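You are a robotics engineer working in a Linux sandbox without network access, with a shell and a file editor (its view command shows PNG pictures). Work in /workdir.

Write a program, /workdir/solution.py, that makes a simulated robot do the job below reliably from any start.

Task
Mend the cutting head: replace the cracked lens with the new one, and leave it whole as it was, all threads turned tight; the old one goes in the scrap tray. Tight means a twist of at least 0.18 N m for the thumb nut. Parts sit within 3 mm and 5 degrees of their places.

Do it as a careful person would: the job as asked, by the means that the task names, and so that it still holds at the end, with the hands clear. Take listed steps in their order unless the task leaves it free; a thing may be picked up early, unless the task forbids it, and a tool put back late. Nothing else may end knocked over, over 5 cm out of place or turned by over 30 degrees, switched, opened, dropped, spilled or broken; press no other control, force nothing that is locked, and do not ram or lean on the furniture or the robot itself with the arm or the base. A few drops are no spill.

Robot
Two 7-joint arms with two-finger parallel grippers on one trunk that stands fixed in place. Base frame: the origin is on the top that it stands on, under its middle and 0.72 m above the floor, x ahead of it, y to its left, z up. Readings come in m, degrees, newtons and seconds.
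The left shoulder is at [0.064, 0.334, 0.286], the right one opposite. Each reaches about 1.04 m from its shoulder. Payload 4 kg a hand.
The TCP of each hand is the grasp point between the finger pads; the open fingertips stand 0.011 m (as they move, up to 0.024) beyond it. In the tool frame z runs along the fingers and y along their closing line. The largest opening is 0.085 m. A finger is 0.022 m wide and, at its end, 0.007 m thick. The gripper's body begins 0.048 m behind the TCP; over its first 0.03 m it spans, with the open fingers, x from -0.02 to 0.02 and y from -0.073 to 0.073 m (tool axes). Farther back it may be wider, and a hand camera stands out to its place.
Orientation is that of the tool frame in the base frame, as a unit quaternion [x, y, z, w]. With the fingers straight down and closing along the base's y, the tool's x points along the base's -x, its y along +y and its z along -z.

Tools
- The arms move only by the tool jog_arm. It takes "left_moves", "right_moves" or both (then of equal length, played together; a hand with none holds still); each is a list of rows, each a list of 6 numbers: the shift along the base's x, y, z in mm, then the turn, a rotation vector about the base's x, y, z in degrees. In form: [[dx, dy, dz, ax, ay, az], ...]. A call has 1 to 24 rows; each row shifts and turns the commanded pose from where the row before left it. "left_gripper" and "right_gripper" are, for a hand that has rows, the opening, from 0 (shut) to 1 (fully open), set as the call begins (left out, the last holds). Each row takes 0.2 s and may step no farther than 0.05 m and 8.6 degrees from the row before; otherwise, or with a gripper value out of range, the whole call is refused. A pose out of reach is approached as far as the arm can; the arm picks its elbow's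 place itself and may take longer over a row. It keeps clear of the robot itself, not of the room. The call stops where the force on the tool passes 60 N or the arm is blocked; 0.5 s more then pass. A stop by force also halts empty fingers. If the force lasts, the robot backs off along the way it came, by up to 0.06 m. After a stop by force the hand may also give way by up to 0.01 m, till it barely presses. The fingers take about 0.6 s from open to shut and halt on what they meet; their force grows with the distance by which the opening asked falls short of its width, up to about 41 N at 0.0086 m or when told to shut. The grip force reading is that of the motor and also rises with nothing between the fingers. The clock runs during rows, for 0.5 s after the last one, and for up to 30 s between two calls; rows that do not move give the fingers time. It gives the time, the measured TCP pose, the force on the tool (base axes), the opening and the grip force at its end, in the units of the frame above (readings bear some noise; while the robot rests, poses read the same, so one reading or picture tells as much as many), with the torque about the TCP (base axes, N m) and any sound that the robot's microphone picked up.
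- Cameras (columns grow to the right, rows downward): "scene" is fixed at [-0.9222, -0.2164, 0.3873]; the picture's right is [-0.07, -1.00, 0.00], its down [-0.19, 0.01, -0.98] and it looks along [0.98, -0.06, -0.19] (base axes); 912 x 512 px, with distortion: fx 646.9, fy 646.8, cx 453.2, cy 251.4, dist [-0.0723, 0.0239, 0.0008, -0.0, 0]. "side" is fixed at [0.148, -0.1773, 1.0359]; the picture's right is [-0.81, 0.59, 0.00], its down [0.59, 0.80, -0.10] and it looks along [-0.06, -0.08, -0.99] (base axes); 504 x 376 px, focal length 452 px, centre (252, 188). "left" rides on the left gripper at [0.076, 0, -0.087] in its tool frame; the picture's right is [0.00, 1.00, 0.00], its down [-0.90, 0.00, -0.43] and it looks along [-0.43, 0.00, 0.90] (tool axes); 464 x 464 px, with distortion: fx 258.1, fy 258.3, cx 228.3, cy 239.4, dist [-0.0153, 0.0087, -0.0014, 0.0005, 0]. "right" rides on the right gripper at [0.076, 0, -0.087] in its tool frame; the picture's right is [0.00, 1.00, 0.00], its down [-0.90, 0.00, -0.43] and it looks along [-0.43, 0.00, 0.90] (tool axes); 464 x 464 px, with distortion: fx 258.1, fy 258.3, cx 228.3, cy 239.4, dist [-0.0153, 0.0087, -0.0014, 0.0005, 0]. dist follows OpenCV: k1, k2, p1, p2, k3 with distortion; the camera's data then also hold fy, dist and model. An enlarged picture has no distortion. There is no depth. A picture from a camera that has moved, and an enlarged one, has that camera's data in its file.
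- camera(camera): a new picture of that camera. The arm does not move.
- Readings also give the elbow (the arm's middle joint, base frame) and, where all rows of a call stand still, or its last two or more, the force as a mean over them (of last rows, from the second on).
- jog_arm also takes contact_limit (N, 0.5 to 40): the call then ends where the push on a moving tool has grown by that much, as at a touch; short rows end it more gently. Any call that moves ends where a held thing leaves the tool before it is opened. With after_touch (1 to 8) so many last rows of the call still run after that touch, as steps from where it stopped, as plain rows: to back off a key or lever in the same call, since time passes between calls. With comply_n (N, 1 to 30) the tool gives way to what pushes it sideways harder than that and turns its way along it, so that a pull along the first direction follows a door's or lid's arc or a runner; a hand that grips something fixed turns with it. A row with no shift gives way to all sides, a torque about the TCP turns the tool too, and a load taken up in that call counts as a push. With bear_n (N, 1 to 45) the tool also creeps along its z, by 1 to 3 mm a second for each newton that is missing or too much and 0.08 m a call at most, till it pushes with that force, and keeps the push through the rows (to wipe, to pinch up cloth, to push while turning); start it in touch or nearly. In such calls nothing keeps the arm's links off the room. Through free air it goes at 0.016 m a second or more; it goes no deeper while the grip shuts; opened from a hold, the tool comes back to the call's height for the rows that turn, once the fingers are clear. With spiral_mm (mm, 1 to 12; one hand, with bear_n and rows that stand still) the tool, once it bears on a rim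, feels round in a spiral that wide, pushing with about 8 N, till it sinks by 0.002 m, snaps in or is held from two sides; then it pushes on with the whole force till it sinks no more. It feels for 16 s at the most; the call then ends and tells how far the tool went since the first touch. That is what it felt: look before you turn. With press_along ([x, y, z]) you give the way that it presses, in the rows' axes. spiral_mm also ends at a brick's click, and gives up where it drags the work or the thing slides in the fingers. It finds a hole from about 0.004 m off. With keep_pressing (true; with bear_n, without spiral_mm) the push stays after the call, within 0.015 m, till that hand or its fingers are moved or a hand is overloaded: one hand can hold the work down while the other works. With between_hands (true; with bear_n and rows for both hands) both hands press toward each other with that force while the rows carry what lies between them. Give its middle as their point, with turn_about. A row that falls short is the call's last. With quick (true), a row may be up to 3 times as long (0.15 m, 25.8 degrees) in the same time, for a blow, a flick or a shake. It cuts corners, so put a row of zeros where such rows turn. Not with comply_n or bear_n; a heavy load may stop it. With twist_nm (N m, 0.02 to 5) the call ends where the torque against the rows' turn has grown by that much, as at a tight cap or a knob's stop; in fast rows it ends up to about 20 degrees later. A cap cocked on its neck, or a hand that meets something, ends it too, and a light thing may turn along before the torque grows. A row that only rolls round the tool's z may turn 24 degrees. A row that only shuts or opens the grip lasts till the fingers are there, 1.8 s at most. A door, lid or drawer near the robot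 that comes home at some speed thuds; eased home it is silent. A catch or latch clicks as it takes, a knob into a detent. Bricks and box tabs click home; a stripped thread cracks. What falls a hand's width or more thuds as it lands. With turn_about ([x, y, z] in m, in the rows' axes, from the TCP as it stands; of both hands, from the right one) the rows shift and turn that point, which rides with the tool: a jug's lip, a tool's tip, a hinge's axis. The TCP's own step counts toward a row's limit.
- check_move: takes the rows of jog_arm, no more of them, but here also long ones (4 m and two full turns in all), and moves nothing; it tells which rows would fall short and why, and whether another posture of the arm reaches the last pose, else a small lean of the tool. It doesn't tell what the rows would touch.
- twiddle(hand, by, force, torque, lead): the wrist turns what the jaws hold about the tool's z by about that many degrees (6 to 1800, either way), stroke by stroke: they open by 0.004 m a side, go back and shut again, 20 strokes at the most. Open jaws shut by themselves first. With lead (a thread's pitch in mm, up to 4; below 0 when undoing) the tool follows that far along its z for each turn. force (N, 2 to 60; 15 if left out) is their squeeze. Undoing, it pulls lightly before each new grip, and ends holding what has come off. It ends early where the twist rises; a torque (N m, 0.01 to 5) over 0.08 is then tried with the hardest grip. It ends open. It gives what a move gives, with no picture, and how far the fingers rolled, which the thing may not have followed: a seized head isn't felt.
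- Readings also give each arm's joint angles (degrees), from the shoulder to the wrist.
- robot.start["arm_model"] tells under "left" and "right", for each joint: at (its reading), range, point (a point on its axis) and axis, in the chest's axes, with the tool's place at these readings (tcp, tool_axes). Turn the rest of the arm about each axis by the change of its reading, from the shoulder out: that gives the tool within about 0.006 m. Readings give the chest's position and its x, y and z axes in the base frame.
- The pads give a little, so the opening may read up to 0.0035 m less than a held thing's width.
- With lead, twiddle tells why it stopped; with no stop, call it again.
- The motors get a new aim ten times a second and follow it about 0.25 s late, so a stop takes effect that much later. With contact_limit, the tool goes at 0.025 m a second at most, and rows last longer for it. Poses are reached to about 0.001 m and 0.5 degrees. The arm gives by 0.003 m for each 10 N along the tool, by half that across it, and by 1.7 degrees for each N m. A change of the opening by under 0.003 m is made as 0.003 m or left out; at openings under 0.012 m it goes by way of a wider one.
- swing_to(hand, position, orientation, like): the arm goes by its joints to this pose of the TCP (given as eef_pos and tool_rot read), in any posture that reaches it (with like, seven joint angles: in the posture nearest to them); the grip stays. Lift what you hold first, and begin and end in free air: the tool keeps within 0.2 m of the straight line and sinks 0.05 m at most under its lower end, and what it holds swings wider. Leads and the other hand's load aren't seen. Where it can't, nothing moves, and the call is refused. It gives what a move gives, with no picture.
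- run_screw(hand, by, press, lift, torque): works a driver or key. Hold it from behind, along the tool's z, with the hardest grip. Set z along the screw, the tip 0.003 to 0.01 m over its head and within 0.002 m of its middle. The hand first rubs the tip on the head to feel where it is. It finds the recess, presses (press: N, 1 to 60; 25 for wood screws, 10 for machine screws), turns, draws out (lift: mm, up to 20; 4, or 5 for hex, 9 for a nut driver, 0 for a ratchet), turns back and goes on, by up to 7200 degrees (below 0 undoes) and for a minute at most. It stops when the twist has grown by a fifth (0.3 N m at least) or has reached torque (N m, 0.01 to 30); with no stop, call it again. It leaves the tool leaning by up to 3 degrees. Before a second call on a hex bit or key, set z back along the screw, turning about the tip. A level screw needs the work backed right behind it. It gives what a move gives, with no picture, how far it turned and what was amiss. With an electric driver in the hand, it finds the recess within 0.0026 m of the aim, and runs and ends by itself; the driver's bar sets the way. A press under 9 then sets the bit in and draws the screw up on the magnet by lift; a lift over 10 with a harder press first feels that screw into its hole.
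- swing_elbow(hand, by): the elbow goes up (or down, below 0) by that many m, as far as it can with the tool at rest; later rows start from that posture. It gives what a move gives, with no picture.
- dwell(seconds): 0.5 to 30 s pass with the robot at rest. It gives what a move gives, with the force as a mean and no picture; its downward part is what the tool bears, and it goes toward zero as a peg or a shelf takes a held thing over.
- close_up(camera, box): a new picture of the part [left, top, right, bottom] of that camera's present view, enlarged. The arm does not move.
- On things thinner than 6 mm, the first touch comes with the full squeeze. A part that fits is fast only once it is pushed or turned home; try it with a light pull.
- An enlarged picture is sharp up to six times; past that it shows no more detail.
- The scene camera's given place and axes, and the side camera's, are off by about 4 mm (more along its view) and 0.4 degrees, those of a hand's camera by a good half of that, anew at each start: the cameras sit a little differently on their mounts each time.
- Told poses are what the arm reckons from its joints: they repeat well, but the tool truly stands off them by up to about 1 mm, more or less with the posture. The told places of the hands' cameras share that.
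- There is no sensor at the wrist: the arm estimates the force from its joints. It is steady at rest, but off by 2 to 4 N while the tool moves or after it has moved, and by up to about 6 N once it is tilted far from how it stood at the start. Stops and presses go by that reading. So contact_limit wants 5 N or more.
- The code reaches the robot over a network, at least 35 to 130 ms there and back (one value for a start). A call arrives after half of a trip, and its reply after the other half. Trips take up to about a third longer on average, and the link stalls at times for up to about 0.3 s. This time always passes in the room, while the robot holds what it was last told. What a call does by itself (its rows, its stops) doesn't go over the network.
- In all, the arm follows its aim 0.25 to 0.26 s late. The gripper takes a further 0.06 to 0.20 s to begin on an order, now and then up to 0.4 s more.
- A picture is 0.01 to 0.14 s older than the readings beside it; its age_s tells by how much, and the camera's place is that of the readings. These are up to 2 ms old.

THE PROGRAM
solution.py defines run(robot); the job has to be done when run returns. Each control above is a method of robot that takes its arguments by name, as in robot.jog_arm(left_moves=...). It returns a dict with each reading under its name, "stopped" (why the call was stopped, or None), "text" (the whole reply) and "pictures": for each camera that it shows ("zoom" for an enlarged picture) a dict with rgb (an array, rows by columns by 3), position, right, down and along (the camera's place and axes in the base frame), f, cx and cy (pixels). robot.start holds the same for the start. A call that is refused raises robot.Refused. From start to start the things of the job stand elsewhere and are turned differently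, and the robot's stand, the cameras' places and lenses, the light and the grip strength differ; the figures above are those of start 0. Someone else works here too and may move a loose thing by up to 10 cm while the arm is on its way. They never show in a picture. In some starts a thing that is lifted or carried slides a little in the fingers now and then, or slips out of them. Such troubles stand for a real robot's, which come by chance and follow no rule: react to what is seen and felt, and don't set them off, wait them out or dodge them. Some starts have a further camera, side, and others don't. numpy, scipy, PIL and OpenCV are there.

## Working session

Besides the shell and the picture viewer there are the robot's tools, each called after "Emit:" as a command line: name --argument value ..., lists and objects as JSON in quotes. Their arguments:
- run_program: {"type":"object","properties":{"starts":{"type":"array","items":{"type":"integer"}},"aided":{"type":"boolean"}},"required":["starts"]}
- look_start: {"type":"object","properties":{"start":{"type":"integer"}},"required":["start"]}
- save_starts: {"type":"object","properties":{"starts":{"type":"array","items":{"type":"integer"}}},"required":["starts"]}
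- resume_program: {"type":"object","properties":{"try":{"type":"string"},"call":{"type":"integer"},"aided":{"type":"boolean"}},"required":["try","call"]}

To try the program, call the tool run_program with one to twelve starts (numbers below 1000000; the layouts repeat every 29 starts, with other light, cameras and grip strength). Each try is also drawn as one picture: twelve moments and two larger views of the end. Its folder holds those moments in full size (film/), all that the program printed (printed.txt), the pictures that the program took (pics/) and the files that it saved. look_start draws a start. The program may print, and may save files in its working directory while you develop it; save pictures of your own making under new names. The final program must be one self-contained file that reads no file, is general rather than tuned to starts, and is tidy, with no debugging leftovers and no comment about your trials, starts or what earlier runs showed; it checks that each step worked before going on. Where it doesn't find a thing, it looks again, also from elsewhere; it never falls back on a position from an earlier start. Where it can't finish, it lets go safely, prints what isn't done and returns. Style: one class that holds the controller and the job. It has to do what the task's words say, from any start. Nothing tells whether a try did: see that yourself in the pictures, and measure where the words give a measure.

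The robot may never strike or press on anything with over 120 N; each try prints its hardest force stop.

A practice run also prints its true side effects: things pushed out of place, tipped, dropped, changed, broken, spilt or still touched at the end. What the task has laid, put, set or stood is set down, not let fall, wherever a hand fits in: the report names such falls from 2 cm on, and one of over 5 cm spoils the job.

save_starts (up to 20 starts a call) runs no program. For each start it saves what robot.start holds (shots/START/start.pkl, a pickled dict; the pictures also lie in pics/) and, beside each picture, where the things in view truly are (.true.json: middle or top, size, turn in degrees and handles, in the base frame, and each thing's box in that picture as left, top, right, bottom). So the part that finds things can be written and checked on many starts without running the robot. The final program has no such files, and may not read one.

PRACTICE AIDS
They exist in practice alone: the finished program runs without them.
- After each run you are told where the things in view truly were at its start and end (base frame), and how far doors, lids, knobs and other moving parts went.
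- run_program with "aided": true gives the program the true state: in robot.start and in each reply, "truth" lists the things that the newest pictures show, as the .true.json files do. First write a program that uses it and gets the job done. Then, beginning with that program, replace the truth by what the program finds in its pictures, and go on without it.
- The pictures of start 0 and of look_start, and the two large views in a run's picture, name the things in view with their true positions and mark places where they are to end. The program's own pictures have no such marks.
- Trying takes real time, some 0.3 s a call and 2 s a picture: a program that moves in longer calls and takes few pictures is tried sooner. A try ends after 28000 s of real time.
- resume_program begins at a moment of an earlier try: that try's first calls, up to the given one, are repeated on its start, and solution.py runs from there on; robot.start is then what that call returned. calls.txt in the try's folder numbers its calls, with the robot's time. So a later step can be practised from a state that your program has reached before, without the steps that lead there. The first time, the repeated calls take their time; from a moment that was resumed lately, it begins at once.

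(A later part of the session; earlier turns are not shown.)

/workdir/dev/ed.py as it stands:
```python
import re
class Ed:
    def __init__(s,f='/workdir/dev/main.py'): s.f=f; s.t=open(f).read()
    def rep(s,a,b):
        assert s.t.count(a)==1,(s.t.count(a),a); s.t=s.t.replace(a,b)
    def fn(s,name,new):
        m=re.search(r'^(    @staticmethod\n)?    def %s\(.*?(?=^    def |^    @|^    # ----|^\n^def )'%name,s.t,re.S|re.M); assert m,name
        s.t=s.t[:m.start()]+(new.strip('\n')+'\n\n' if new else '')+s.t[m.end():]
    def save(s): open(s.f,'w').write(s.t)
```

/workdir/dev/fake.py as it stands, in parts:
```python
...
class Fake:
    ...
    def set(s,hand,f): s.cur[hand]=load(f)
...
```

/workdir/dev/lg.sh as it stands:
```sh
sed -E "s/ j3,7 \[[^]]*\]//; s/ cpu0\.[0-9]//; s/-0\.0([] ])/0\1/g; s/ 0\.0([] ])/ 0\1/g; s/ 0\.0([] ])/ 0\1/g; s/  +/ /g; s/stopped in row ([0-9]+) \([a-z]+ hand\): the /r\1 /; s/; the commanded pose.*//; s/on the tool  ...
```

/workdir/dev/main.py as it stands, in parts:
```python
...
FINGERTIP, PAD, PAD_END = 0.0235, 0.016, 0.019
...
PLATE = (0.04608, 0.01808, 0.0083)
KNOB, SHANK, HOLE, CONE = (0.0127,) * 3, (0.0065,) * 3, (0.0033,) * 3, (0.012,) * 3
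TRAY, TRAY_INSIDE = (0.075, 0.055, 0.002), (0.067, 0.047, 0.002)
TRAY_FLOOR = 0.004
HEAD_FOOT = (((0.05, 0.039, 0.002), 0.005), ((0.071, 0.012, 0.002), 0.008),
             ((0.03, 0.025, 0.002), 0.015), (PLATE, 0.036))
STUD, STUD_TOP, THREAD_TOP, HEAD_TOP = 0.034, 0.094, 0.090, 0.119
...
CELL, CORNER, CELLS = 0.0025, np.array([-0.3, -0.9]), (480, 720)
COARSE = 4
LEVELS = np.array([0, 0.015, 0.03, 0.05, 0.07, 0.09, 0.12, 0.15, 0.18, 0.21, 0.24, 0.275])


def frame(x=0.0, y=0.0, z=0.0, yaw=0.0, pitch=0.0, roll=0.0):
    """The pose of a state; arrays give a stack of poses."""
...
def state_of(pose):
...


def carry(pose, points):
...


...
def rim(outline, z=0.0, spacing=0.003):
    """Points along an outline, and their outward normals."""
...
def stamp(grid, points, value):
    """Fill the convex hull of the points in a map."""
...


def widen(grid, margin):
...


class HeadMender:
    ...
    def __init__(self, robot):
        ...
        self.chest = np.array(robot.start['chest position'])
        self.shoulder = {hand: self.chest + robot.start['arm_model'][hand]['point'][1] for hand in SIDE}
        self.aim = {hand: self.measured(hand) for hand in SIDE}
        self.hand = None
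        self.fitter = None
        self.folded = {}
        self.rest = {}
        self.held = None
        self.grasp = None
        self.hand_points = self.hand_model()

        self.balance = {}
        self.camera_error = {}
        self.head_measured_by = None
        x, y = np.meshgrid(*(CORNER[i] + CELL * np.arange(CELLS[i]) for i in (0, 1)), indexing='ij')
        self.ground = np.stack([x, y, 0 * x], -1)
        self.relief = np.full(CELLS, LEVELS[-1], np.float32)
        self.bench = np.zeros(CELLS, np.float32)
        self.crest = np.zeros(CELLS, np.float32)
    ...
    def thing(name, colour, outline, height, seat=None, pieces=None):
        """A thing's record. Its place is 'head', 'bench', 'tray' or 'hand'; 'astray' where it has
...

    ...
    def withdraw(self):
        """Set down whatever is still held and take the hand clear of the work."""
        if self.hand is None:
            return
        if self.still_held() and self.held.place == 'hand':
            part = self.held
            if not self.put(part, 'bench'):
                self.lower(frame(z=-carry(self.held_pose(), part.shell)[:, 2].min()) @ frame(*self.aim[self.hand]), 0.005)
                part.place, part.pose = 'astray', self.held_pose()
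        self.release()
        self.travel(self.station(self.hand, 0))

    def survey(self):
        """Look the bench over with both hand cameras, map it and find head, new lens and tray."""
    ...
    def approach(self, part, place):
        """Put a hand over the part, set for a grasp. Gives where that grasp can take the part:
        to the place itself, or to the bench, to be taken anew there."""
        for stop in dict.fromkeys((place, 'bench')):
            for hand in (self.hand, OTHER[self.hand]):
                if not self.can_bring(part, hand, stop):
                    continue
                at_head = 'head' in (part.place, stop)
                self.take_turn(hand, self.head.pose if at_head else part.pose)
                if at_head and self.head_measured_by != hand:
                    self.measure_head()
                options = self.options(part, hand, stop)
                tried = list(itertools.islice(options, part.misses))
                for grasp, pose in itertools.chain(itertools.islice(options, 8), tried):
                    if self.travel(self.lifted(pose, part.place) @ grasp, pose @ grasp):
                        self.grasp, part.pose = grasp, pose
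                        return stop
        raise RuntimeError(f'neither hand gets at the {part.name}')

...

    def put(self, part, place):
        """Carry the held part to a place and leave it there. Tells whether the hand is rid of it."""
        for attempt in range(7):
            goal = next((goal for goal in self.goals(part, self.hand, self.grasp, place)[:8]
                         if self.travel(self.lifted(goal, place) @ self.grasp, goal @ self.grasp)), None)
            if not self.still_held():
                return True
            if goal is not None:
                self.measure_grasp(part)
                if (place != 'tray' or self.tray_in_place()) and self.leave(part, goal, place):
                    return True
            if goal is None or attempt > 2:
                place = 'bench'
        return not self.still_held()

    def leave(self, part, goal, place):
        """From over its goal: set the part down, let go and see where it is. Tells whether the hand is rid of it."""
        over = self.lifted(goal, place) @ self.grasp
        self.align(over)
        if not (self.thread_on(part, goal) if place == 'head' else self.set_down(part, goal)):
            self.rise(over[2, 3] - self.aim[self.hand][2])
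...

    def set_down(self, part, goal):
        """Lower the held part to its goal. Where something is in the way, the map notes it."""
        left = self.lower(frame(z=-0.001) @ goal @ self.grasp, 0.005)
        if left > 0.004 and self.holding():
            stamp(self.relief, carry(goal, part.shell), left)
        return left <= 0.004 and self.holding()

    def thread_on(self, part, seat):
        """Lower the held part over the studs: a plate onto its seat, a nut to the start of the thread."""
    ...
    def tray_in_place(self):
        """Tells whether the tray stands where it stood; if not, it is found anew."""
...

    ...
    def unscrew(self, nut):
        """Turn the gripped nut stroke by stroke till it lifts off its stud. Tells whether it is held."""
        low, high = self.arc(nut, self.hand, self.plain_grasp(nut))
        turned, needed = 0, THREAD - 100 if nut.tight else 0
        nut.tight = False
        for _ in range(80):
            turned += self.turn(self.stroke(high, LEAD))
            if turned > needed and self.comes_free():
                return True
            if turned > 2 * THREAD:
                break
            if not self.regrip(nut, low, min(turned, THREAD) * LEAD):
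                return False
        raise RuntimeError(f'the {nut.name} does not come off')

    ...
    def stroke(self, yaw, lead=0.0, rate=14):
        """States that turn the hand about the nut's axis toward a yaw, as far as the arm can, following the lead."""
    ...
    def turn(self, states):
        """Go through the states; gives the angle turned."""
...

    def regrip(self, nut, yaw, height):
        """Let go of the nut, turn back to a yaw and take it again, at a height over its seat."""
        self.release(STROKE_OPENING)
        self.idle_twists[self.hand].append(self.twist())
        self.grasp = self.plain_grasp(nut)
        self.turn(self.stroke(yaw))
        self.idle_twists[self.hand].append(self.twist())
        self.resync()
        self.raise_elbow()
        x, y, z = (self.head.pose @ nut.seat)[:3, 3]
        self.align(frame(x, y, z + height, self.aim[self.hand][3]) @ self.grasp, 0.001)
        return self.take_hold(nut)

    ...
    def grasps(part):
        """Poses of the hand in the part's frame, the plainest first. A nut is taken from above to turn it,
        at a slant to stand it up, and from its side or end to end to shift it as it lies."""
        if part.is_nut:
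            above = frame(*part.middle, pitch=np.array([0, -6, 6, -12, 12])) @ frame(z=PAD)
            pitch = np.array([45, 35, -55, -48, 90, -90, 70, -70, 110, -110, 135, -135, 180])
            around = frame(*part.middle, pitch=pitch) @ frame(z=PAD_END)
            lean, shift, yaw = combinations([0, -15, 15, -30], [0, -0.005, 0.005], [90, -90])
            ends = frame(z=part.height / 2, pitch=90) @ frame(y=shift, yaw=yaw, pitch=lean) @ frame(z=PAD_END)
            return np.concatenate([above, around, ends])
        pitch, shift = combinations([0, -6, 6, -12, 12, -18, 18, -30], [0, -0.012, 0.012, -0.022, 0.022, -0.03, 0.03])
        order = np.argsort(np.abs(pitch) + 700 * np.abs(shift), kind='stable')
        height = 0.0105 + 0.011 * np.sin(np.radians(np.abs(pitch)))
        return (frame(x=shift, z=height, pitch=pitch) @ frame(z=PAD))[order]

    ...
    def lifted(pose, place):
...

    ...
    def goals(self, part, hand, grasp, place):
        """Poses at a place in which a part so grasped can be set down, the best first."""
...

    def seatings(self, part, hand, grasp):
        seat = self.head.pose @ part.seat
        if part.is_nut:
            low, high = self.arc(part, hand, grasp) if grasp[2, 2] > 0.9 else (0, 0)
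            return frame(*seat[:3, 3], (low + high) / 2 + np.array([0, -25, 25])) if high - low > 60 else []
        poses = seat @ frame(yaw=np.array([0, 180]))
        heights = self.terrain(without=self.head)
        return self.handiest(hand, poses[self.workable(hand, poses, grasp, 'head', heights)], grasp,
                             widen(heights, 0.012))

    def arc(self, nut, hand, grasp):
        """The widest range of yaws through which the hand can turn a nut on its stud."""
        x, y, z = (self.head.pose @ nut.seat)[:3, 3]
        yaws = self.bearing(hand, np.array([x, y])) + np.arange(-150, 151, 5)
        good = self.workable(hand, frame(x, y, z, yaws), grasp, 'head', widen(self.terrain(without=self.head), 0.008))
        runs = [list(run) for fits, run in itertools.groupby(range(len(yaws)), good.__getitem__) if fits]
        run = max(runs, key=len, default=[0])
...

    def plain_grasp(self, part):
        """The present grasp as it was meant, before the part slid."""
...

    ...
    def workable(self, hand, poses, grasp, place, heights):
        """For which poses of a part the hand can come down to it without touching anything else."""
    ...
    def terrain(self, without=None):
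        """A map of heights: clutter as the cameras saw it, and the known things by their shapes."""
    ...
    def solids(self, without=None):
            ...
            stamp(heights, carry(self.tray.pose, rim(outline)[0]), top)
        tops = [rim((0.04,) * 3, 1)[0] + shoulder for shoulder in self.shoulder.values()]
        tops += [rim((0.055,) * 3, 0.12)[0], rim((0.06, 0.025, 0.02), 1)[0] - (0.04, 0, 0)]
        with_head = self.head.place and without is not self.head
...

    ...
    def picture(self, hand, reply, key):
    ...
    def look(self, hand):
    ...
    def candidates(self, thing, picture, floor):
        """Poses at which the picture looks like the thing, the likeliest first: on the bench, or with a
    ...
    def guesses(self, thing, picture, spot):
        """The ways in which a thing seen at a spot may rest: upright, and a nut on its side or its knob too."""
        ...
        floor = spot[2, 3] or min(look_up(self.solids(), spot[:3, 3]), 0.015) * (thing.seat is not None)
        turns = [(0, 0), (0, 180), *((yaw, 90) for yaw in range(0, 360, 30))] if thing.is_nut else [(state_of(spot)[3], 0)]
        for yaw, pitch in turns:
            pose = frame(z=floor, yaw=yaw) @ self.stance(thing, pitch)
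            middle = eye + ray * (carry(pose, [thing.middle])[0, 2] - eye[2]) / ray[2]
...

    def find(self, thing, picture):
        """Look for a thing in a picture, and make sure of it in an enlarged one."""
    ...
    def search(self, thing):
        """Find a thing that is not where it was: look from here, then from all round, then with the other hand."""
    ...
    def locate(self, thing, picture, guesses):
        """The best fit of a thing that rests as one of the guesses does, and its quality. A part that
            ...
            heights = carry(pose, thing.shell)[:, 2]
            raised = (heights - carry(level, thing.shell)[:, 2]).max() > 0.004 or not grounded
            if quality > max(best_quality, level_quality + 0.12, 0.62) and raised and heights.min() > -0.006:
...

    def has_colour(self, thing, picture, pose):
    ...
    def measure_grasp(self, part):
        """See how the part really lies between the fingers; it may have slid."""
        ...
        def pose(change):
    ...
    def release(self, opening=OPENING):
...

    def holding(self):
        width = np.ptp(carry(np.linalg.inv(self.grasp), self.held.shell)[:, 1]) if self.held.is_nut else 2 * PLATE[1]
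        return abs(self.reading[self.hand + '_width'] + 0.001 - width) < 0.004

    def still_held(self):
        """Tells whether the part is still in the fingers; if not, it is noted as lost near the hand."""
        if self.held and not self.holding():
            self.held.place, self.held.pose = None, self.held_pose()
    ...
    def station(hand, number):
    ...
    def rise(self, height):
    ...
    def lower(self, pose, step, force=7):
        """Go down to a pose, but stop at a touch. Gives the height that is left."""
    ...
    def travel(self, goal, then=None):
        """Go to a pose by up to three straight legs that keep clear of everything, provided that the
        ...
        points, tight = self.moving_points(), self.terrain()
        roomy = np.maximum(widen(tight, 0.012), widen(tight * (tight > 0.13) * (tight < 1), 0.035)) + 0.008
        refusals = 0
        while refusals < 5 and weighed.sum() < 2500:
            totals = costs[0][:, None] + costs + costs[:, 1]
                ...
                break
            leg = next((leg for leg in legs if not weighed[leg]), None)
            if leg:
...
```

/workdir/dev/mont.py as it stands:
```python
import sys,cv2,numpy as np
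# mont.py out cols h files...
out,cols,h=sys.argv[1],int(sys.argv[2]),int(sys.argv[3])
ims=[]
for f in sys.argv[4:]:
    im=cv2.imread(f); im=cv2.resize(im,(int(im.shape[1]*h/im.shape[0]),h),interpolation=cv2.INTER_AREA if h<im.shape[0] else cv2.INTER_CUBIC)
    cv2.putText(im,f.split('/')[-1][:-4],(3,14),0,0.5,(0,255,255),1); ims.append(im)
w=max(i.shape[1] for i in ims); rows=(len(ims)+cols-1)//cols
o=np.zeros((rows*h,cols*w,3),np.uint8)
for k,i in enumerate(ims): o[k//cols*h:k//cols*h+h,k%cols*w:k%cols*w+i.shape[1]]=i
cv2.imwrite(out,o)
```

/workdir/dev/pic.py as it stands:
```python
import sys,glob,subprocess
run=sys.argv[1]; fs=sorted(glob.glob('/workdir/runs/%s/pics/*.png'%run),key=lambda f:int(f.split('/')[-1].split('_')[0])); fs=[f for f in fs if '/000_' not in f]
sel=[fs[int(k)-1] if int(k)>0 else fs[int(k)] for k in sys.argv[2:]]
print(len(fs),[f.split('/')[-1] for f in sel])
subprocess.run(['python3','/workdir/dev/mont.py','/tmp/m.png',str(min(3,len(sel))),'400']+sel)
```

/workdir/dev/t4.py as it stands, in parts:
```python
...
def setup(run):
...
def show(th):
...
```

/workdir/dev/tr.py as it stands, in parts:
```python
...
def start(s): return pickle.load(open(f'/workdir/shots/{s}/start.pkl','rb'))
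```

View /tmp/m.png

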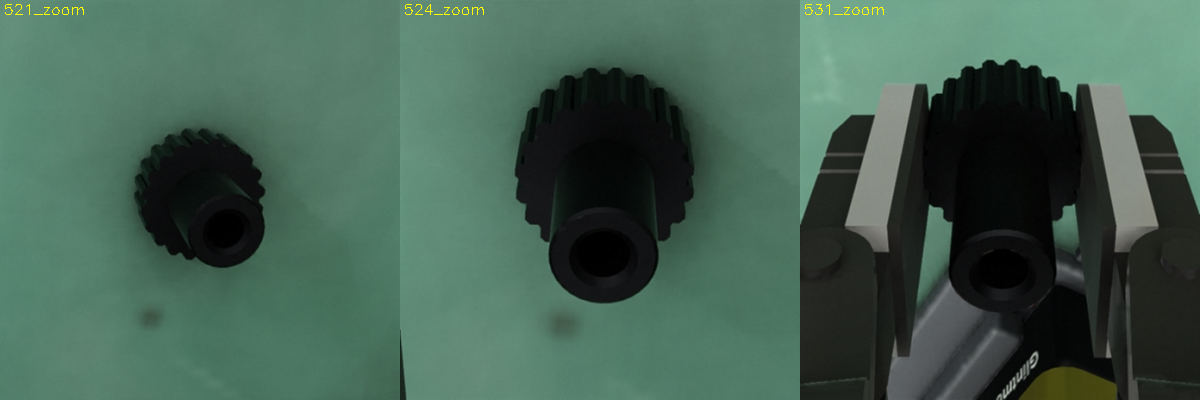

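View /tmp/a.png

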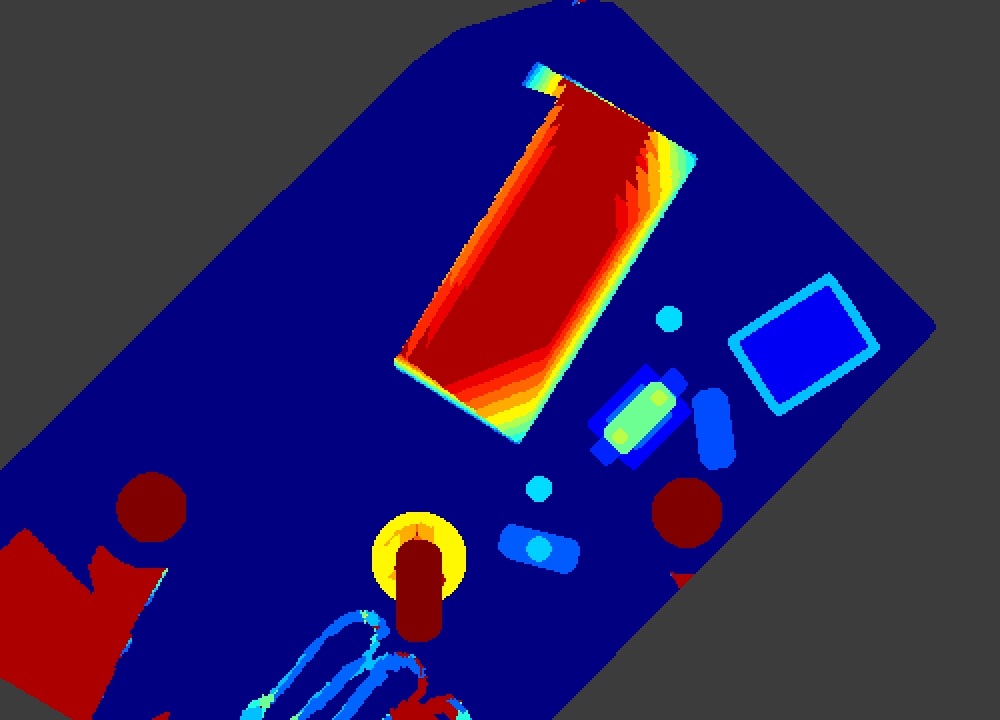

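```bash
cd /workdir && python3 - <<'EOF'
import re,glob,numpy as np
qs={}
for f in sorted(glob.glob('runs/014_*/log.txt')):
    L=open(f).read().split('\n'); g0=None
    for i,l in enumerate(L):
        if '> approach' in l: g0=np.array(re.search(r'grasp \[(.*?)\]',l).group(1).split(),float)
        if '> measure_grasp' in l:
            g=np.array(re.search(r'\[(.*?)\]',l).group(1).split(),float); d=g-g0; q=float(re.search(r' q([\d.]+)',L[i-1]).group(1))
            n=re.search(r'p\d+ (.*?) \[',L[i-1]).group(1); qs.setdefault(n,[]).append(q)
            if np.abs(d[:3]).max()>1.3 or abs(d[4])>1 or q<0.55: print(f[9:-8],L[i-1][9:35],q,d.round(1),L[i-1][L[i-1].find('TRUE'):][:40],'| hand',re.search(r'\[.*?\]',L[i-3]).group(0))
for n in qs: print(n,np.percentile(qs[n],[0,10,50,100]))
EOF
grep -h "STOP" runs/014_*/log.txt | grep -v "left the tool" | awk '{print $4}' | sort | uniq -c; grep -c spiral runs/014_*/log.txt; grep -h "> locate" runs/014_*/log.txt | grep -v "q0.[789]\|q1.0" | cut -c1-140
```

```text
start10 p37 window cell [177.1 -27 0.87 [ 0.2 -0.8  1.4 -0.1  0.  -0. ] TRUE [178 -276] z109 yaw-45 tilt0 cpu0.0 | hand [176.6 -277.0 137.3 -45.2 -0.1 0.0]
start14 p22 window cell [288.8 -12 0.42 [-1.4  0.6  2.8  0.1 -4.  -0. ] TRUE [289 -125] z49 yaw-45 tilt4 cpu0.1 | hand [287.8 -124.6 80.9 -44.9 0.1 -0.0]
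start14 p26 cracked lens [344.7 -4 0.88 [-0.5  0.5  4.2  0.1  0.   0. ] TRUE [346 -442] z55 yaw124 tilt8 cpu0.0 | hand [343.7 -435.2 92.5 -54.4 -17.9 -6.0]
start14 p31 new lens [176.0 -275.4 0.88 [ 0.1  0.3  2.4  0.   0.  -0. ] TRUE [177 -275] z107 yaw-45 tilt1 cpu0.0 | hand [176.2 -275.3 136.1 -45.4 0.0 0.1]
start14 p40 nozzle block [175.4 -2 0.84 [ 1.5  0.2 -0.1 -0.   0.  -0. ] TRUE [177 -275] z109 yaw-45 tilt0 cpu0.0 | hand [176.7 -275.7 135.3 -45.5 0.2 0.2]
start15 p22 window cell [148.4 -12 0.87 [-0.6  0.1 -1.4 -0.   0.   0. ] TRUE [149 -12] z56 yaw-135 tilt0 cpu0.0 | hand [149.0 -11.5 81.5 -134.8 -0.3 0.1]
start15 p43 first thumb nut [153.9 0.78 [-1.4 -0.   0.2 -0.   0.  -0. ] TRUE [153 -252] z109 yaw-49 tilt1 cpu0.0 | hand [152.5 -252.2 154.7 -13.8 0.0 0.3]
start2 p16 first thumb nut [250.1 0.74 [ 0.2 -0.2  1.9 -0.   0.  -0. ] TRUE [251 -201] z54 yaw-174 tilt0 cpu0.0 | hand [250.0 -200.5 98.7 -74.9 0.2 0.0]
start2 p26 cracked lens [310.6 -3 0.87 [0.4 0.2 1.3 0.1 0.  0. ] TRUE [311 -364] z59 yaw-78 tilt6 cpu0.0 | hand [310.3 -361.8 91.2 -77.6 -6.3 -0.1]
start2 p49 second thumb nut [199. 0.89 [ 1.3  0.3  1.6 -0.   0.  -0. ] TRUE [199 -299] z110 yaw-99 tilt0 cpu0.0 | hand [200.2 -298.7 154.7 -32.8 -0.1 -0.1]
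start22 p18 second thumb nut [186. 1.0 [ 2.2  0.   2.9  0.   0.  -0. ] TRUE [186 -149] z51 yaw-168 tilt0 cpu0.1 | hand [187.0 -150.5 98.9 -74.8 -0.1 0.2]
start24 p20 nozzle block [162.0 -1 0.81 [ 0.7 -0.   3.   0.1  0.   0. ] TRUE [162 -113] z52 yaw-75 tilt0 cpu0.0 | hand [162.1 -113.1 81.4 -75.5 -0.2 -0.0]
start24 p24 spacer plate [-75.8 -1 0.88 [0.4 0.1 1.4 0.1 0.  0. ] TRUE [-75 -187] z54 yaw-45 tilt0 cpu0.0 | hand [-75.5 -187.1 81.2 -45.2 -0.0 -0.1]
start24 p34 spacer plate [176.8 -2 0.88 [ 0.6  0.4  1.3  0.2  0.  -0. ] TRUE [177 -276] z109 yaw-45 tilt1 cpu0.0 | hand [177.4 -275.5 136.7 -45.3 -0.1 0.1]
start24 p37 window cell [176.8 -27 0.87 [0.2 0.3 1.9 0.1 0.  0. ] TRUE [177 -276] z107 yaw-45 tilt0 cpu0.0 | hand [177.3 -275.7 135.5 -45.4 0.1 -0.0]
start27 p25 first thumb nut [195.0 0.78 [ 2.7 -0.5 -0.6 -5.8  0.   7. ] TRUE [191 -161] z51 yaw14 tilt95 cpu0.1 | hand [187.6 -149.5 87.1 -75.3 0.1 -0.4]
start27 p28 first thumb nut [182.2 0.72 [ 9.  -1.2  3.5 -0.   0.  -0. ] TRUE [188 -138] z55 yaw50 tilt1 cpu0.1 | hand [197.3 -147.3 97.2 -45.5 45.1 -0.3]
start6 p16 first thumb nut [300.7 0.97 [ 0.8 -0.2  2.1  0.   0.  -0. ] TRUE [301 -275] z54 yaw-177 tilt0 cpu0.1 | hand [300.8 -275.1 99.4 -74.8 0.2 0.0]
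start6 p24 spacer plate [198.8 37 0.88 [ 0.3  0.3  1.6  0.   0.  -0. ] TRUE [199 37] z54 yaw-45 tilt0 cpu0.0 | hand [199.3 37.5 81.8 -44.8 0.1 -0.0]
start7 p20 nozzle block [88.5 -14 0.84 [ 1.4 -0.4  0.9  0.1  0.   0. ] TRUE [88 -149] z54 yaw-105 tilt0 cpu0.0 | hand [87.7 -150.2 81.2 -105.2 0.3 0.1]
start7 p24 spacer plate [149.1 -2 0.88 [ 0.2 -0.1  1.5  0.2  0.   0. ] TRUE [149 -25] z56 yaw-75 tilt0 cpu0.0 | hand [149.0 -24.4 83.3 -75.4 -0.2 -0.0]
start7 p53 first thumb nut [183.1 0.68 [ 7.5  0.7  3.2  0.   0.  -0. ] TRUE [188 -136] z55 yaw147 tilt2 cpu0.1 | hand [198.3 -146.5 97.9 -45.2 44.9 -0.1]
start7 p56 first thumb nut [152.0 0.81 [ 1.4 -0.1 -0.4  0.   0.  -0. ] TRUE [151 -252] z109 yaw-150 tilt0 cpu0. | hand [153.3 -252.8 153.8 -16.4 0.0 0.1]
start9 p34 spacer plate [221.9 69 0.85 [-0.2 -0.3  3.9 -0.1  0.  -0. ] TRUE [221 69] z107 yaw90 tilt0 cpu0.0 | hand [221.4 69.2 137.1 -90.3 0.2 0.3]
start9 p43 first thumb nut [220.0 0.85 [ 1.3  0.1  1.9 -0.   0.   0. ] TRUE [220 104] z110 yaw133 tilt0 cpu0.1 | hand [220.9 103.5 154.8 -54.7 -0.0 -0.0]
start9 p49 second thumb nut [288. 0.5 [   4.4   -0.9    5.8 -360.     7.  -360. ] TRUE [288 -37] z56 yaw-176 tilt180 cpu0. | hand [287.4 -37.0 80.8 -60.0 -0.2 -0.1]
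first thumb nut [0.65  0.728 0.86  1.   ]
second thumb nut [0.5   0.777 0.89  1.   ]
nozzle block [0.77 0.81 0.83 0.84]
window cell [0.42 0.86 0.87 0.88]
spacer plate [0.85 0.87 0.88 0.88]
cracked lens [0.86 0.87 0.87 0.88]
new lens [0.84 0.87 0.88 0.89]
     12 lower<set_down
      5 lower<thread_on
      4 lower<withdraw
      1 thread_on<leave
runs/014_start10/log.txt:0
runs/014_start12/log.txt:0
runs/014_start14/log.txt:0
runs/014_start15/log.txt:0
runs/014_start17/log.txt:0
runs/014_start2/log.txt:0
runs/014_start22/log.txt:0
runs/014_start24/log.txt:0
runs/014_start27/log.txt:0
runs/014_start6/log.txt:0
runs/014_start7/log.txt:0
runs/014_start9/log.txt:0
   > locate p2 new lens [100.6 -209.5 0.0 57.5 -0.0 0.0] q0.56 TRUE [100 -208] z0 yaw58 tilt0 cpu0.0
   > locate p33 scrap tray [273.2 -500.3 0.0 111.3 -0.0 0.0] q0.66 TRUE [274 -501] z0 yaw-69 tilt0 cpu0.0
   > locate p57 scrap tray [274.1 -499.8 0.0 111.3 -0.0 0.0] q0.62 TRUE [274 -501] z0 yaw-69 tilt0 cpu0.0
   > locate p27 scrap tray [309.2 -363.5 0.0 101.9 -0.0 0.0] q0.67 TRUE [310 -364] z0 yaw-78 tilt0 cpu0.0
   > locate p39 nozzle block [310.4 -207.1 0.0 -71.9 -0.0 0.0] q0.07 TRUE [296 -226] z0 yaw-77 tilt0 cpu0.5
   > locate p5 scrap tray [270.6 -493.6 0.0 126.4 -0.0 0.0] q0.49  cpu0.1
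   > locate p17 first thumb nut [200.9 -159.9 12.7 60.0 90.0 28.5] q0.51 TRUE [215 -150] z-8 yaw-60 tilt75 cpu1.1
   > locate p18 first thumb nut [222.5 -77.6 12.7 -150.0 90.0 -4.9] q0.42 TRUE [215 -151] z-8 yaw-60 tilt75 cpu1.2
   > locate p19 first thumb nut [208.1 -271.2 50.0 180.0 0.0 180.0] q0.28 TRUE [201 -300] z84 yaw-45 tilt0 cpu1.1
   > locate p20 first thumb nut [173.7 -270.4 27.7 60.0 90.0 -15.9] q0.31 TRUE [201 -300] z84 yaw-45 tilt0 cpu1.2
   > locate p21 first thumb nut [179.4 -278.9 114.7 30.0 90.0 -15.0] q0.44 TRUE [201 -300] z84 yaw-45 tilt0 cpu1.3
   > locate p23 first thumb nut [198.8 -159.3 12.7 30.0 90.0 1.2] q0.64 TRUE [215 -151] z-8 yaw-60 tilt75 cpu1.0
   > locate p26 first thumb nut [196.7 -182.6 12.7 -75.2 -90.0 0.6] q0.64 TRUE [193 -166] z-8 yaw19 tilt75 cpu0.3
   > locate p44 first thumb nut [262.5 -212.5 0.0 -60.0 -0.0 0.0] q0.00 TRUE [299 -288] z0 yaw-145 tilt0 cpu0.2
   > locate p46 first thumb nut [287.6 -113.9 12.7 -60.0 90.0 10.3] q0.35 TRUE [297 -129] z-8 yaw-82 tilt75 cpu1.3
   > locate p47 first thumb nut [167.9 -197.5 12.7 30.0 90.0 11.1] q0.34 TRUE [297 -129] z-8 yaw-82 tilt75 cpu1.2
   > locate p48 first thumb nut [156.4 -209.6 27.7 -90.0 90.0 16.5] q0.34 TRUE [299 -288] z0 yaw-145 tilt0 cpu0.9
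   > locate p49 first thumb nut [187.2 -201.8 12.7 120.0 90.0 11.3] q0.28 TRUE [297 -129] z-8 yaw-82 tilt75 cpu1.1
   > locate p3 new lens [275.7 -164.3 0.0 36.6 -0.0 0.0] q0.61 TRUE [272 -165] z0 yaw-143 tilt0 cpu0.1
```

```bash
cd /workdir && sh dev/lg.sh runs/014_start27/log.txt | grep -v "regrip\|unscrew\|align\|release\|check(first_short<stroke" | awk '/left the tool/{f=1} f' | sed -n 1,44p | cut -c1-150; echo; sh dev/lg.sh runs/014_start7/log.txt | awk '/locate p44/{f=1} f' | grep ">" | sed -n 1,24p | cut -c1-150;  python3 dev/pic.py 014_start27 17 23 24 25 26 28
```

```text
#191 220s l follow<travel [177.8 -189.8 154.7 -67.2 -0.1 -0.2] F [-0.6 0.1 0.1] T0.13 w0.0 STOP heard: thud r18 held thing left the tool
 > put first thumb nut bench now None
 > locate p17 first thumb nut [200.9 -159.9 12.7 60.0 90.0 28.5] q0.51 TRUE [215 -150] z-8 yaw-60 tilt75 cpu1.1
 > locate p18 first thumb nut [222.5 -77.6 12.7 -150.0 90.0 -4.9] q0.42 TRUE [215 -151] z-8 yaw-60 tilt75 cpu1.2
 > locate p19 first thumb nut [208.1 -271.2 50.0 180.0 0 180.0] q0.28 TRUE [201 -300] z84 yaw-45 tilt0 cpu1.1
 > locate p20 first thumb nut [173.7 -270.4 27.7 60.0 90.0 -15.9] q0.31 TRUE [201 -300] z84 yaw-45 tilt0 cpu1.2
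 > locate p21 first thumb nut [179.4 -278.9 114.7 30.0 90.0 -15.0] q0.44 TRUE [201 -300] z84 yaw-45 tilt0 cpu1.3
#200 231s l follow<travel [137.0 -189.8 199.2 -2.7 0.1 -0.2] F [-0.6 0.4 0.1] T0.04 w44.4 
 > locate p23 first thumb nut [198.8 -159.3 12.7 30.0 90.0 1.2] q0.64 TRUE [215 -151] z-8 yaw-60 tilt75 cpu1.0
 > search first thumb nut cpu7.6
#204 237s l follow<travel [224.4 -146.1 87.3 -151.0 0 0] F [-0.2 0.4 0.5] T0.07 w44.9 
 > approach first thumb nut -> bench via bench grasp [19.0 0 28.8 0 90.0 0]
 > locate p24 first thumb nut [200.5 -157.4 6.0 -153.0 -69.6 -0.8] q0.81 TRUE [215 -151] z-8 yaw-60 tilt75
#208 242s l lower<pick [218.8 -148.1 33.6 -153.9 20.3 -0.3] F [-0.4 0.8 -1.2] T0.01 w44.4 
#209 243s l grip<take_hold [218.7 -148.1 33.7 -153.9 20.3 -0.3] F [-0.4 0.9 -1.1] T0.02 w25.5 
#210 245s l rise<pick [218.5 -148.7 89.0 -153.8 20.3 -0.1] F [0.9 0.2 -1.4] T0.00 w25.5 
 > pick first thumb nut True
#212 249s l follow<travel [187.6 -149.5 87.1 -75.3 0.1 -0.4] F [0.3 0.5 -0.4] T0.14 w25.5 
 > fit p25 first thumb nut [195.0 -176.6 65.3 -4.0 -89.6 -71.3] q0.78 d[-2.7 0.5 0.6 0 0 0] TRUE [191 -161] z51 yaw14 tilt95
 > measure_grasp [21.7 -0.5 28.2 -5.8 90.0 7.0]
#215 252s l lower<set_down [187.6 -150.4 33.8 -75.5 0.2 0.1] F [-1.2 -0.6 1.1] T0.12 w25.5 
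#217 256s l rise<leave [187.1 -150.3 89.8 -74.9 0.2 0.1] F [-0.8 0.4 -0.4] T0.01 w44.4 
 > locate p26 first thumb nut [196.7 -182.6 12.7 -75.2 -90.0 0.6] q0.64 TRUE [193 -166] z-8 yaw19 tilt75
 > put first thumb nut bench now astray
#220 258s l follow<travel [186.0 -142.0 81.5 -74.9 -45.2 0.1] F [0.7 -0.6 0.5] T0.20 w44.4 
 > approach first thumb nut -> bench via bench grasp [13.4 0 42.2 0 45.0 0]
 > locate p27 first thumb nut [196.8 -182.7 6.2 -53.9 -73.0 -19.6] q1.00 TRUE [193 -166] z-8 yaw19 tilt75
#224 264s l lower<pick [188.0 -147.4 30.4 -69.6 -28.8 -6.6] F [0.5 0 1.1] T0.31 w44.4 
#225 266s l grip<take_hold [188.0 -147.1 30.3 -69.6 -28.8 -6.6] F [0.7 -0.1 0.9] T0.30 w25.5 
#226 268s l rise<pick [187.9 -146.4 86.0 -69.6 -28.8 -6.6] F [-0.5 -0.8 0] T0.38 w25.5 
 > pick first thumb nut True
#228 272s l follow<travel [197.3 -147.3 97.2 -45.5 45.1 -0.3] F [0.7 -0.6 -0.9] T0.11 w25.5 
 > fit p28 first thumb nut [182.2 -130.5 51.6 -45.3 0.1 -0.2] q0.72 d[-9.0 1.2 -3.4 0 0 0] TRUE [188 -138] z55 yaw50 tilt1
 > measure_grasp [22.4 -1.2 45.7 0 45.0 0]
#231 275s l lower<set_down [202.9 -153.8 43.6 -44.7 44.7 0.2] F [1.0 -0.8 1.3] T-0.08 w25.5 
#233 278s l rise<leave [203.2 -154.3 100.7 -44.6 44.6 0.3] F [-0.2 -1.5 0.7] T0.00 w44.4 
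 > locate p29 first thumb nut [194.5 -145.3 0 -45.2 0 0] q0.91 TRUE [195 -145] z0 yaw52 tilt0
 > put first thumb nut bench now bench
#236 282s l follow<travel [200.5 -299.1 152.9 -32.7 0.3 0.4] F [0.2 -0.7 -0.9] T0.19 w44.0 
 > approach second thumb nut -> bench via bench grasp [0.0 0 44.8 0 0 0]
#238 284s l lower<pick [199.6 -299.5 128.5 -32.6 -0.1 -0.2] F [0.1 0.2 -0.1] T0.08 w44.0 
#239 286s l grip<take_hold [199.8 -299.3 129.0 -32.9 -0.3 0] F [0.6 0.3 0.5] T0.22 w25.5 
#245 294s l grip<take_hold [200.4 -299.9 129.2 -138.1 0.1 0.1] F [0.1 -0.4 0.3] T0.11 w26.0 
#252 305s l grip<take_hold [200.8 -299.3 129.8 -137.5 0 -0.1] F [0.0 1.0 1.0] T0.19 w26.0 

 > locate p44 first thumb nut [262.5 -212.5 0 -60.0 0 0] q0.00 TRUE [299 -288] z0 yaw-145 tilt0
 > pick first thumb nut False
 > locate p46 first thumb nut [287.6 -113.9 12.7 -60.0 90.0 10.3] q0.35 TRUE [297 -129] z-8 yaw-82 tilt75 cpu1.3
 > locate p47 first thumb nut [167.9 -197.5 12.7 30.0 90.0 11.1] q0.34 TRUE [297 -129] z-8 yaw-82 tilt75 cpu1.2
 > locate p48 first thumb nut [156.4 -209.6 27.7 -90.0 90.0 16.5] q0.34 TRUE [299 -288] z0 yaw-145 tilt0
 > locate p49 first thumb nut [187.2 -201.8 12.7 120.0 90.0 11.3] q0.28 TRUE [297 -129] z-8 yaw-82 tilt75 cpu1.1
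 > locate p51 first thumb nut [307.0 -115.2 6.5 -121.5 73.1 -2.5] q0.99 TRUE [297 -129] z-8 yaw-82 tilt75
 > search first thumb nut cpu5.8
 > approach first thumb nut -> head via bench grasp [13.4 0 42.2 0 45.0 0]
 > locate p52 first thumb nut [305.5 -113.9 6.9 61.2 -73.1 0] q0.72 TRUE [297 -129] z-8 yaw-82 tilt75
 > pick first thumb nut True
 > fit p53 first thumb nut [183.1 -132.2 52.5 -45.2 -0.1 -0.1] q0.68 d[-7.5 -0.7 -3.1 0 0 0] TRUE [188 -136] z55 yaw147 tilt2
 > measure_grasp [20.9 0.7 45.4 0 45.0 0]
 > locate p54 first thumb nut [193.5 -143.1 0 -45.3 0 0] q0.89 TRUE [193 -142] z0 yaw147 tilt0
 > put first thumb nut bench now bench
 > approach first thumb nut -> head via head grasp [0.0 0 44.8 0 0 0]
 > locate p55 first thumb nut [193.6 -143.7 0 -80.0 0 0] q0.92 TRUE [193 -142] z0 yaw147 tilt0
 > pick first thumb nut True
 > fit p56 first thumb nut [152.0 -252.3 109.4 -16.4 0 0.1] q0.81 d[-1.4 0.1 0.4 0 0 0] TRUE [151 -252] z109 yaw-150 tilt0
 > measure_grasp [1.4 -0.1 44.4 0 0 0]
 > screw True idle 0.12
 > fit p57 first thumb nut [153.2 -251.8 83.4 -16.3 0 0] q0.83 d[0 0.2 -0.6 0 0 0] TRUE [153 -252] z84 yaw-168 tilt0
 > put first thumb nut head now head
 > approach second thumb nut -> head via head grasp [0.0 0 44.8 0 0 0]
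58 ['224_zoom.png', '232_zoom.png', '236_zoom.png', '245_zoom.png', '250_zoom.png', '262_zoom.png']
```

View /tmp/m.png

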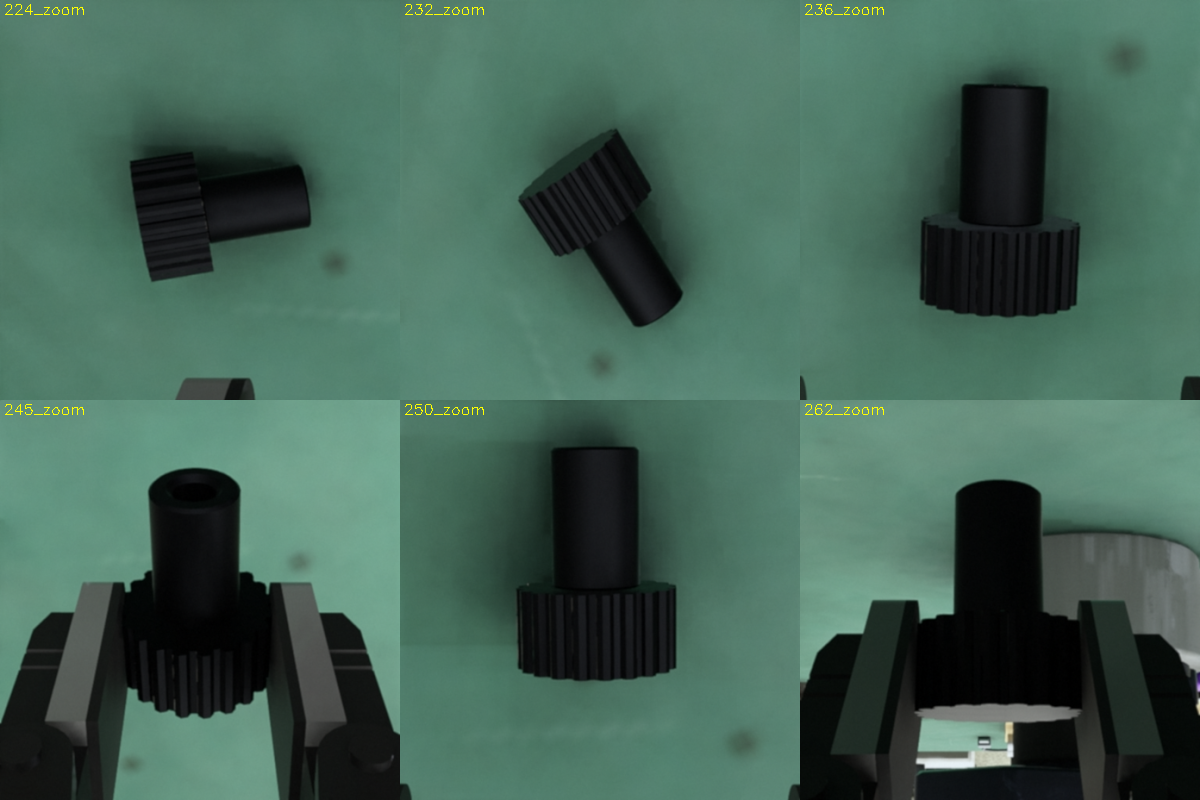

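```bash
cd /workdir/dev && cat > e_.py <<'EOF'
from ed import Ed
e=Ed()
# planned grasp kept apart from the measured one
e.rep("        self.grasp = None\n","        self.grasp = None\n        self.planned_grasp = None\n")
e.rep("self.grasp, part.pose = grasp, pose\n","self.grasp, self.planned_grasp, part.pose = grasp, grasp, pose\n")
e.fn('plain_grasp','')
e.t=e.t.replace("self.plain_grasp(nut)","self.planned_grasp")
e.fn('put','''
    def put(self, part, place):
        """Carry the held part to a place and leave it there. Tells whether the hand is rid of it."""
        for attempt in range(7):
            grasp = self.planned_grasp
            goal = next((goal for goal in self.goals(part, self.hand, grasp, place)[:8]
                         if self.travel(self.lifted(goal, place) @ grasp, goal @ grasp)), None)
            if not self.still_held():
                return True
            if goal is not None:
                if place == 'head' or attempt:
                    self.measure_grasp(part)
                if (place != 'tray' or self.tray_in_place()) and self.leave(part, goal, place):
                    return True
            if goal is None and place == 'bench':
                break
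            if goal is None or attempt > 2:
                place = 'bench'
        return not self.still_held()
''')
e.fn('set_down','''
    def set_down(self, part, goal):
        """Lower the held part till it rests. Where something is in the way, the map notes it."""
        left = self.lower(frame(z=-0.002) @ goal @ self.grasp, 0.005)
        if left > 0.009 and self.holding():
            stamp(self.relief, carry(goal, part.shell), left)
        return left <= 0.009 and self.holding()
''')
e.rep("""        self.release()
        self.travel(self.station(self.hand, 0))
""","""        self.release()
        self.rise(max(0.16 - self.aim[self.hand][2], 0))
        self.travel(self.station(self.hand, 0))
""")
e.rep("""        self.turn(self.stroke(yaw))
        self.idle""","""        if self.turn(self.stroke(yaw)) < 15:
            return False
        self.idle""")
e.rep("""        good = self.workable(hand, frame(x, y, z, yaws), grasp, 'head', widen(self.terrain(without=self.head), 0.008))
""","""        heights = self.terrain(without=self.head)
        heights = np.maximum(widen(heights, 0.008), widen(heights * (heights == POST), 0.0125))
        good = self.workable(hand, frame(x, y, z, yaws), grasp, 'head', heights)
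""")
e.rep("COARSE = 4\n","COARSE = 4\nPOST = 1.0  # the height that stands for the robot's own posts\n")
e.rep("rim((0.04,) * 3, 1)[0]","rim((0.04,) * 3, POST)[0]")
e.rep("rim((0.06, 0.025, 0.02), 1)[0]","rim((0.06, 0.025, 0.02), POST)[0]")
e.rep("(tight < 1)","(tight < POST)")
# grasps of a nut
e.rep('''at a slant to stand it up, and from its side or end to end to shift it as it lies."""''','''at a slant to stand it up or to lay it down, and from its side or end to end to shift it."""''')
e.rep("""            pitch = np.array([45, 35, -55, -48, 90, -90, 70, -70, 110, -110, 135, -135, 180])
            around = frame(*part.middle, pitch=pitch) @ frame(z=PAD_END)
""","""            pitch = np.array([45, 35, -55, -48, 90, -90, 70, -70, 110, -110, 135, -135, 145, -145, 180])
            by_shank = np.abs(np.abs(pitch) - 140) < 10
            around = frame(z=np.where(by_shank, 0.009, part.middle[2]), pitch=pitch) @ frame(z=PAD_END)
""")
e.fn('holding','''
    def holding(self):
        """Whether the opening is as wide as the part that should be in it."""
        part = self.held
        widths = (2 * KNOB[0], 2 * SHANK[0], part.height) if part.is_nut else (2 * PLATE[1],)
        return any(abs(self.reading[self.hand + '_width'] - width) < 0.0035 for width in widths)
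''')
e.rep("""        turns = [(0, 0), (0, 180), *((yaw, 90) for yaw in range(0, 360, 30))] if thing.is_nut else [(state_of(spot)[3], 0)]
        for yaw, pitch in turns:
""","""        turns = [(state_of(spot)[3], 0)]
        if thing.is_nut:
            turns += [(0, 180), *itertools.product(range(0, 360, 20), (90, NUT_SLOPE))]
        for yaw, pitch in turns:
""")
e.rep("TRAY_FLOOR = 0.004\n","TRAY_FLOOR = 0.004\nNUT_SLOPE = 74.5  # the tilt of a nut that lies on its knob's rim and its shank's tip\n")
e.rep("raised = (heights - carry(level, thing.shell)[:, 2]).max() > 0.004 or not grounded","raised = (heights - carry(level, thing.shell)[:, 2]).max() > 0.004 or thing.is_nut or not grounded")
# route search
e.rep("        while refusals < 5 and weighed.sum() < 2500:","        while refusals < 8:")
e.rep("leg = next((leg for leg in legs if not weighed[leg]), None)","leg = next((leg for leg in (legs[-1], *legs) if not weighed[leg]), None)")
e.save()
EOF
python3 e_.py && cat > t8.py <<'EOF'
from t4 import *
S=lambda p:(M.state_of(p)*[1e3,1e3,1e3,1,1,1]).round().astype(int).tolist()
def pics(run):
    fs=sorted(glob.glob('/workdir/runs/%s/pics/*.png'%run),key=lambda f:int(f.split('/')[-1].split('_')[0])); return [None]+[f for f in fs if '/000_' not in f]
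if __name__=='__main__':
  r,m,fs=setup('014_start14')
  base=m.head.pose.copy()
  for dx,dy in ((0,0),(2,2),(3,3),(-2,-2),(-3,-3)):
    m.head.pose=M.frame(.177+dx/1e3,-.276+dy/1e3,0,135)
    print(dx,dy,[np.round(m.arc(n,'left',m.grasps(n)[0])) for n in m.nuts])
  for run,pairs in (('014_start27',[(16,17),(22,23)]),('014_start7',[(45,46),(50,51)]),('014_start9',[(46,47)])):
    r,m,fs=setup(run); P=pics(run); th=m.nuts[0]; th.place=None
    for a,b in pairs:
        r.set(m.hand,P[a]); wide=m.look(m.hand); spot=next(m.candidates(th,wide,0)); r.set(m.hand,P[b]); z=m.picture(m.hand,dict(pictures={'zoom':r.cur[m.hand]}),'zoom')
        t0=time.time(); pose,q=m.locate(th,z,np.array(list(m.guesses(th,wide,spot)))); th.pose=pose; print(run,b,show(th),'q%.2f'%q,'%.1fs'%(time.time()-t0))
EOF
python3 t8.py
```

```text
0 0 [array([-101.,   69.]), array([-138.,   72.])]
2 2 [array([-101.,   69.]), array([-138.,   72.])]
3 3 [array([-101.,   69.]), array([-137.,   73.])]
-2 -2 [array([-17.,  68.]), array([-138.,   72.])]
-3 -3 [array([-12.,  68.]), array([-133.,   72.])]
014_start27 17 None mid [ 215.3 -149.     8.6] axis [0.87 0.44 0.24] q0.76 2.4s
014_start27 23 None mid [ 214.6 -149.6   11.1] axis [0.87 0.44 0.23] q0.00 2.6s
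014_start7 46 None mid [ 299.5 -289.5   17.5] axis [0. 0. 1.] q0.00 1.1s
014_start7 51 None mid [ 300.1 -289.3   17.5] axis [0. 0. 1.] q0.00 1.0s
014_start9 47 None mid [134.2 -77.6  17.5] axis [ 0.  0. -1.] q0.90 2.4s
```

```bash
cd /workdir/dev && cat > e_.py <<'EOF'
from ed import Ed
e=Ed()
e.rep("return best, best_quality * self.has_colour(thing, picture, best)","return best, best_quality * (thing.is_nut or self.has_colour(thing, picture, best))")
e.save()
EOF
python3 e_.py && cat > t_.py <<'EOF'
from t8 import *
r,m,fs=setup('014_start14'); print(m.shoulder, m.robot.start['arm_model']['right']['point'][:2], m.robot.start['arm_model']['right']['at'])
for L in (0,2,6,14,22): 
    s=start(L); print(L,[np.round(np.array(s['chest position'])+s['arm_model']['right']['point'][i],4) for i in (0,1)])
r,m,fs=setup('014_start7'); P=pics('014_start7'); th=m.nuts[0]; th.place=None
for a,b in [(45,46),(50,51)]:
        r.set(m.hand,P[a]); wide=m.look(m.hand); spot=min(m.candidates(th,wide,0),key=lambda s:np.hypot(s[0,3]-.297,s[1,3]+.129)); r.set(m.hand,P[b]); z=m.picture(m.hand,dict(pictures={'zoom':r.cur[m.hand]}),'zoom')
        t0=time.time(); pose,q=m.locate(th,z,np.array(list(m.guesses(th,wide,spot)))); th.pose=pose; print(b,S(spot),show(th),'q%.2f'%q,'%.1fs'%(time.time()-t0))
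EOF
python3 t_.py; python3 pic.py 014_start7 45 46 47
```

```text
{'left': array([0.064, 0.334, 0.286]), 'right': array([ 0.059, -0.335,  0.286])} [[0.06, -0.33, -0.1283], [0.0591, -0.3353, 0.0]] [-9.65, 5.51, 24.94, 94.67, -2.34, 80.42, -145.3]
0 [array([ 0.06 , -0.33 ,  0.158]), array([ 0.057, -0.335,  0.286])]
2 [array([ 0.06 , -0.33 ,  0.157]), array([ 0.059, -0.335,  0.286])]
6 [array([ 0.06 , -0.33 ,  0.158]), array([ 0.063, -0.334,  0.286])]
14 [array([ 0.06 , -0.33 ,  0.157]), array([ 0.059, -0.335,  0.286])]
22 [array([ 0.06 , -0.33 ,  0.158]), array([ 0.061, -0.335,  0.286])]
46 [299, -149, 0, 0, 0, 0] None mid [ 298.8 -134.2   15.4] axis [-0.44 -0.86  0.27] q0.53 2.6s
51 [297, -139, 0, 0, 0, 0] None mid [ 299.  -130.3   13.2] axis [-0.47 -0.84  0.27] q1.00 2.1s
62 ['496_left.png', '497_zoom.png', '498_zoom.png']
```

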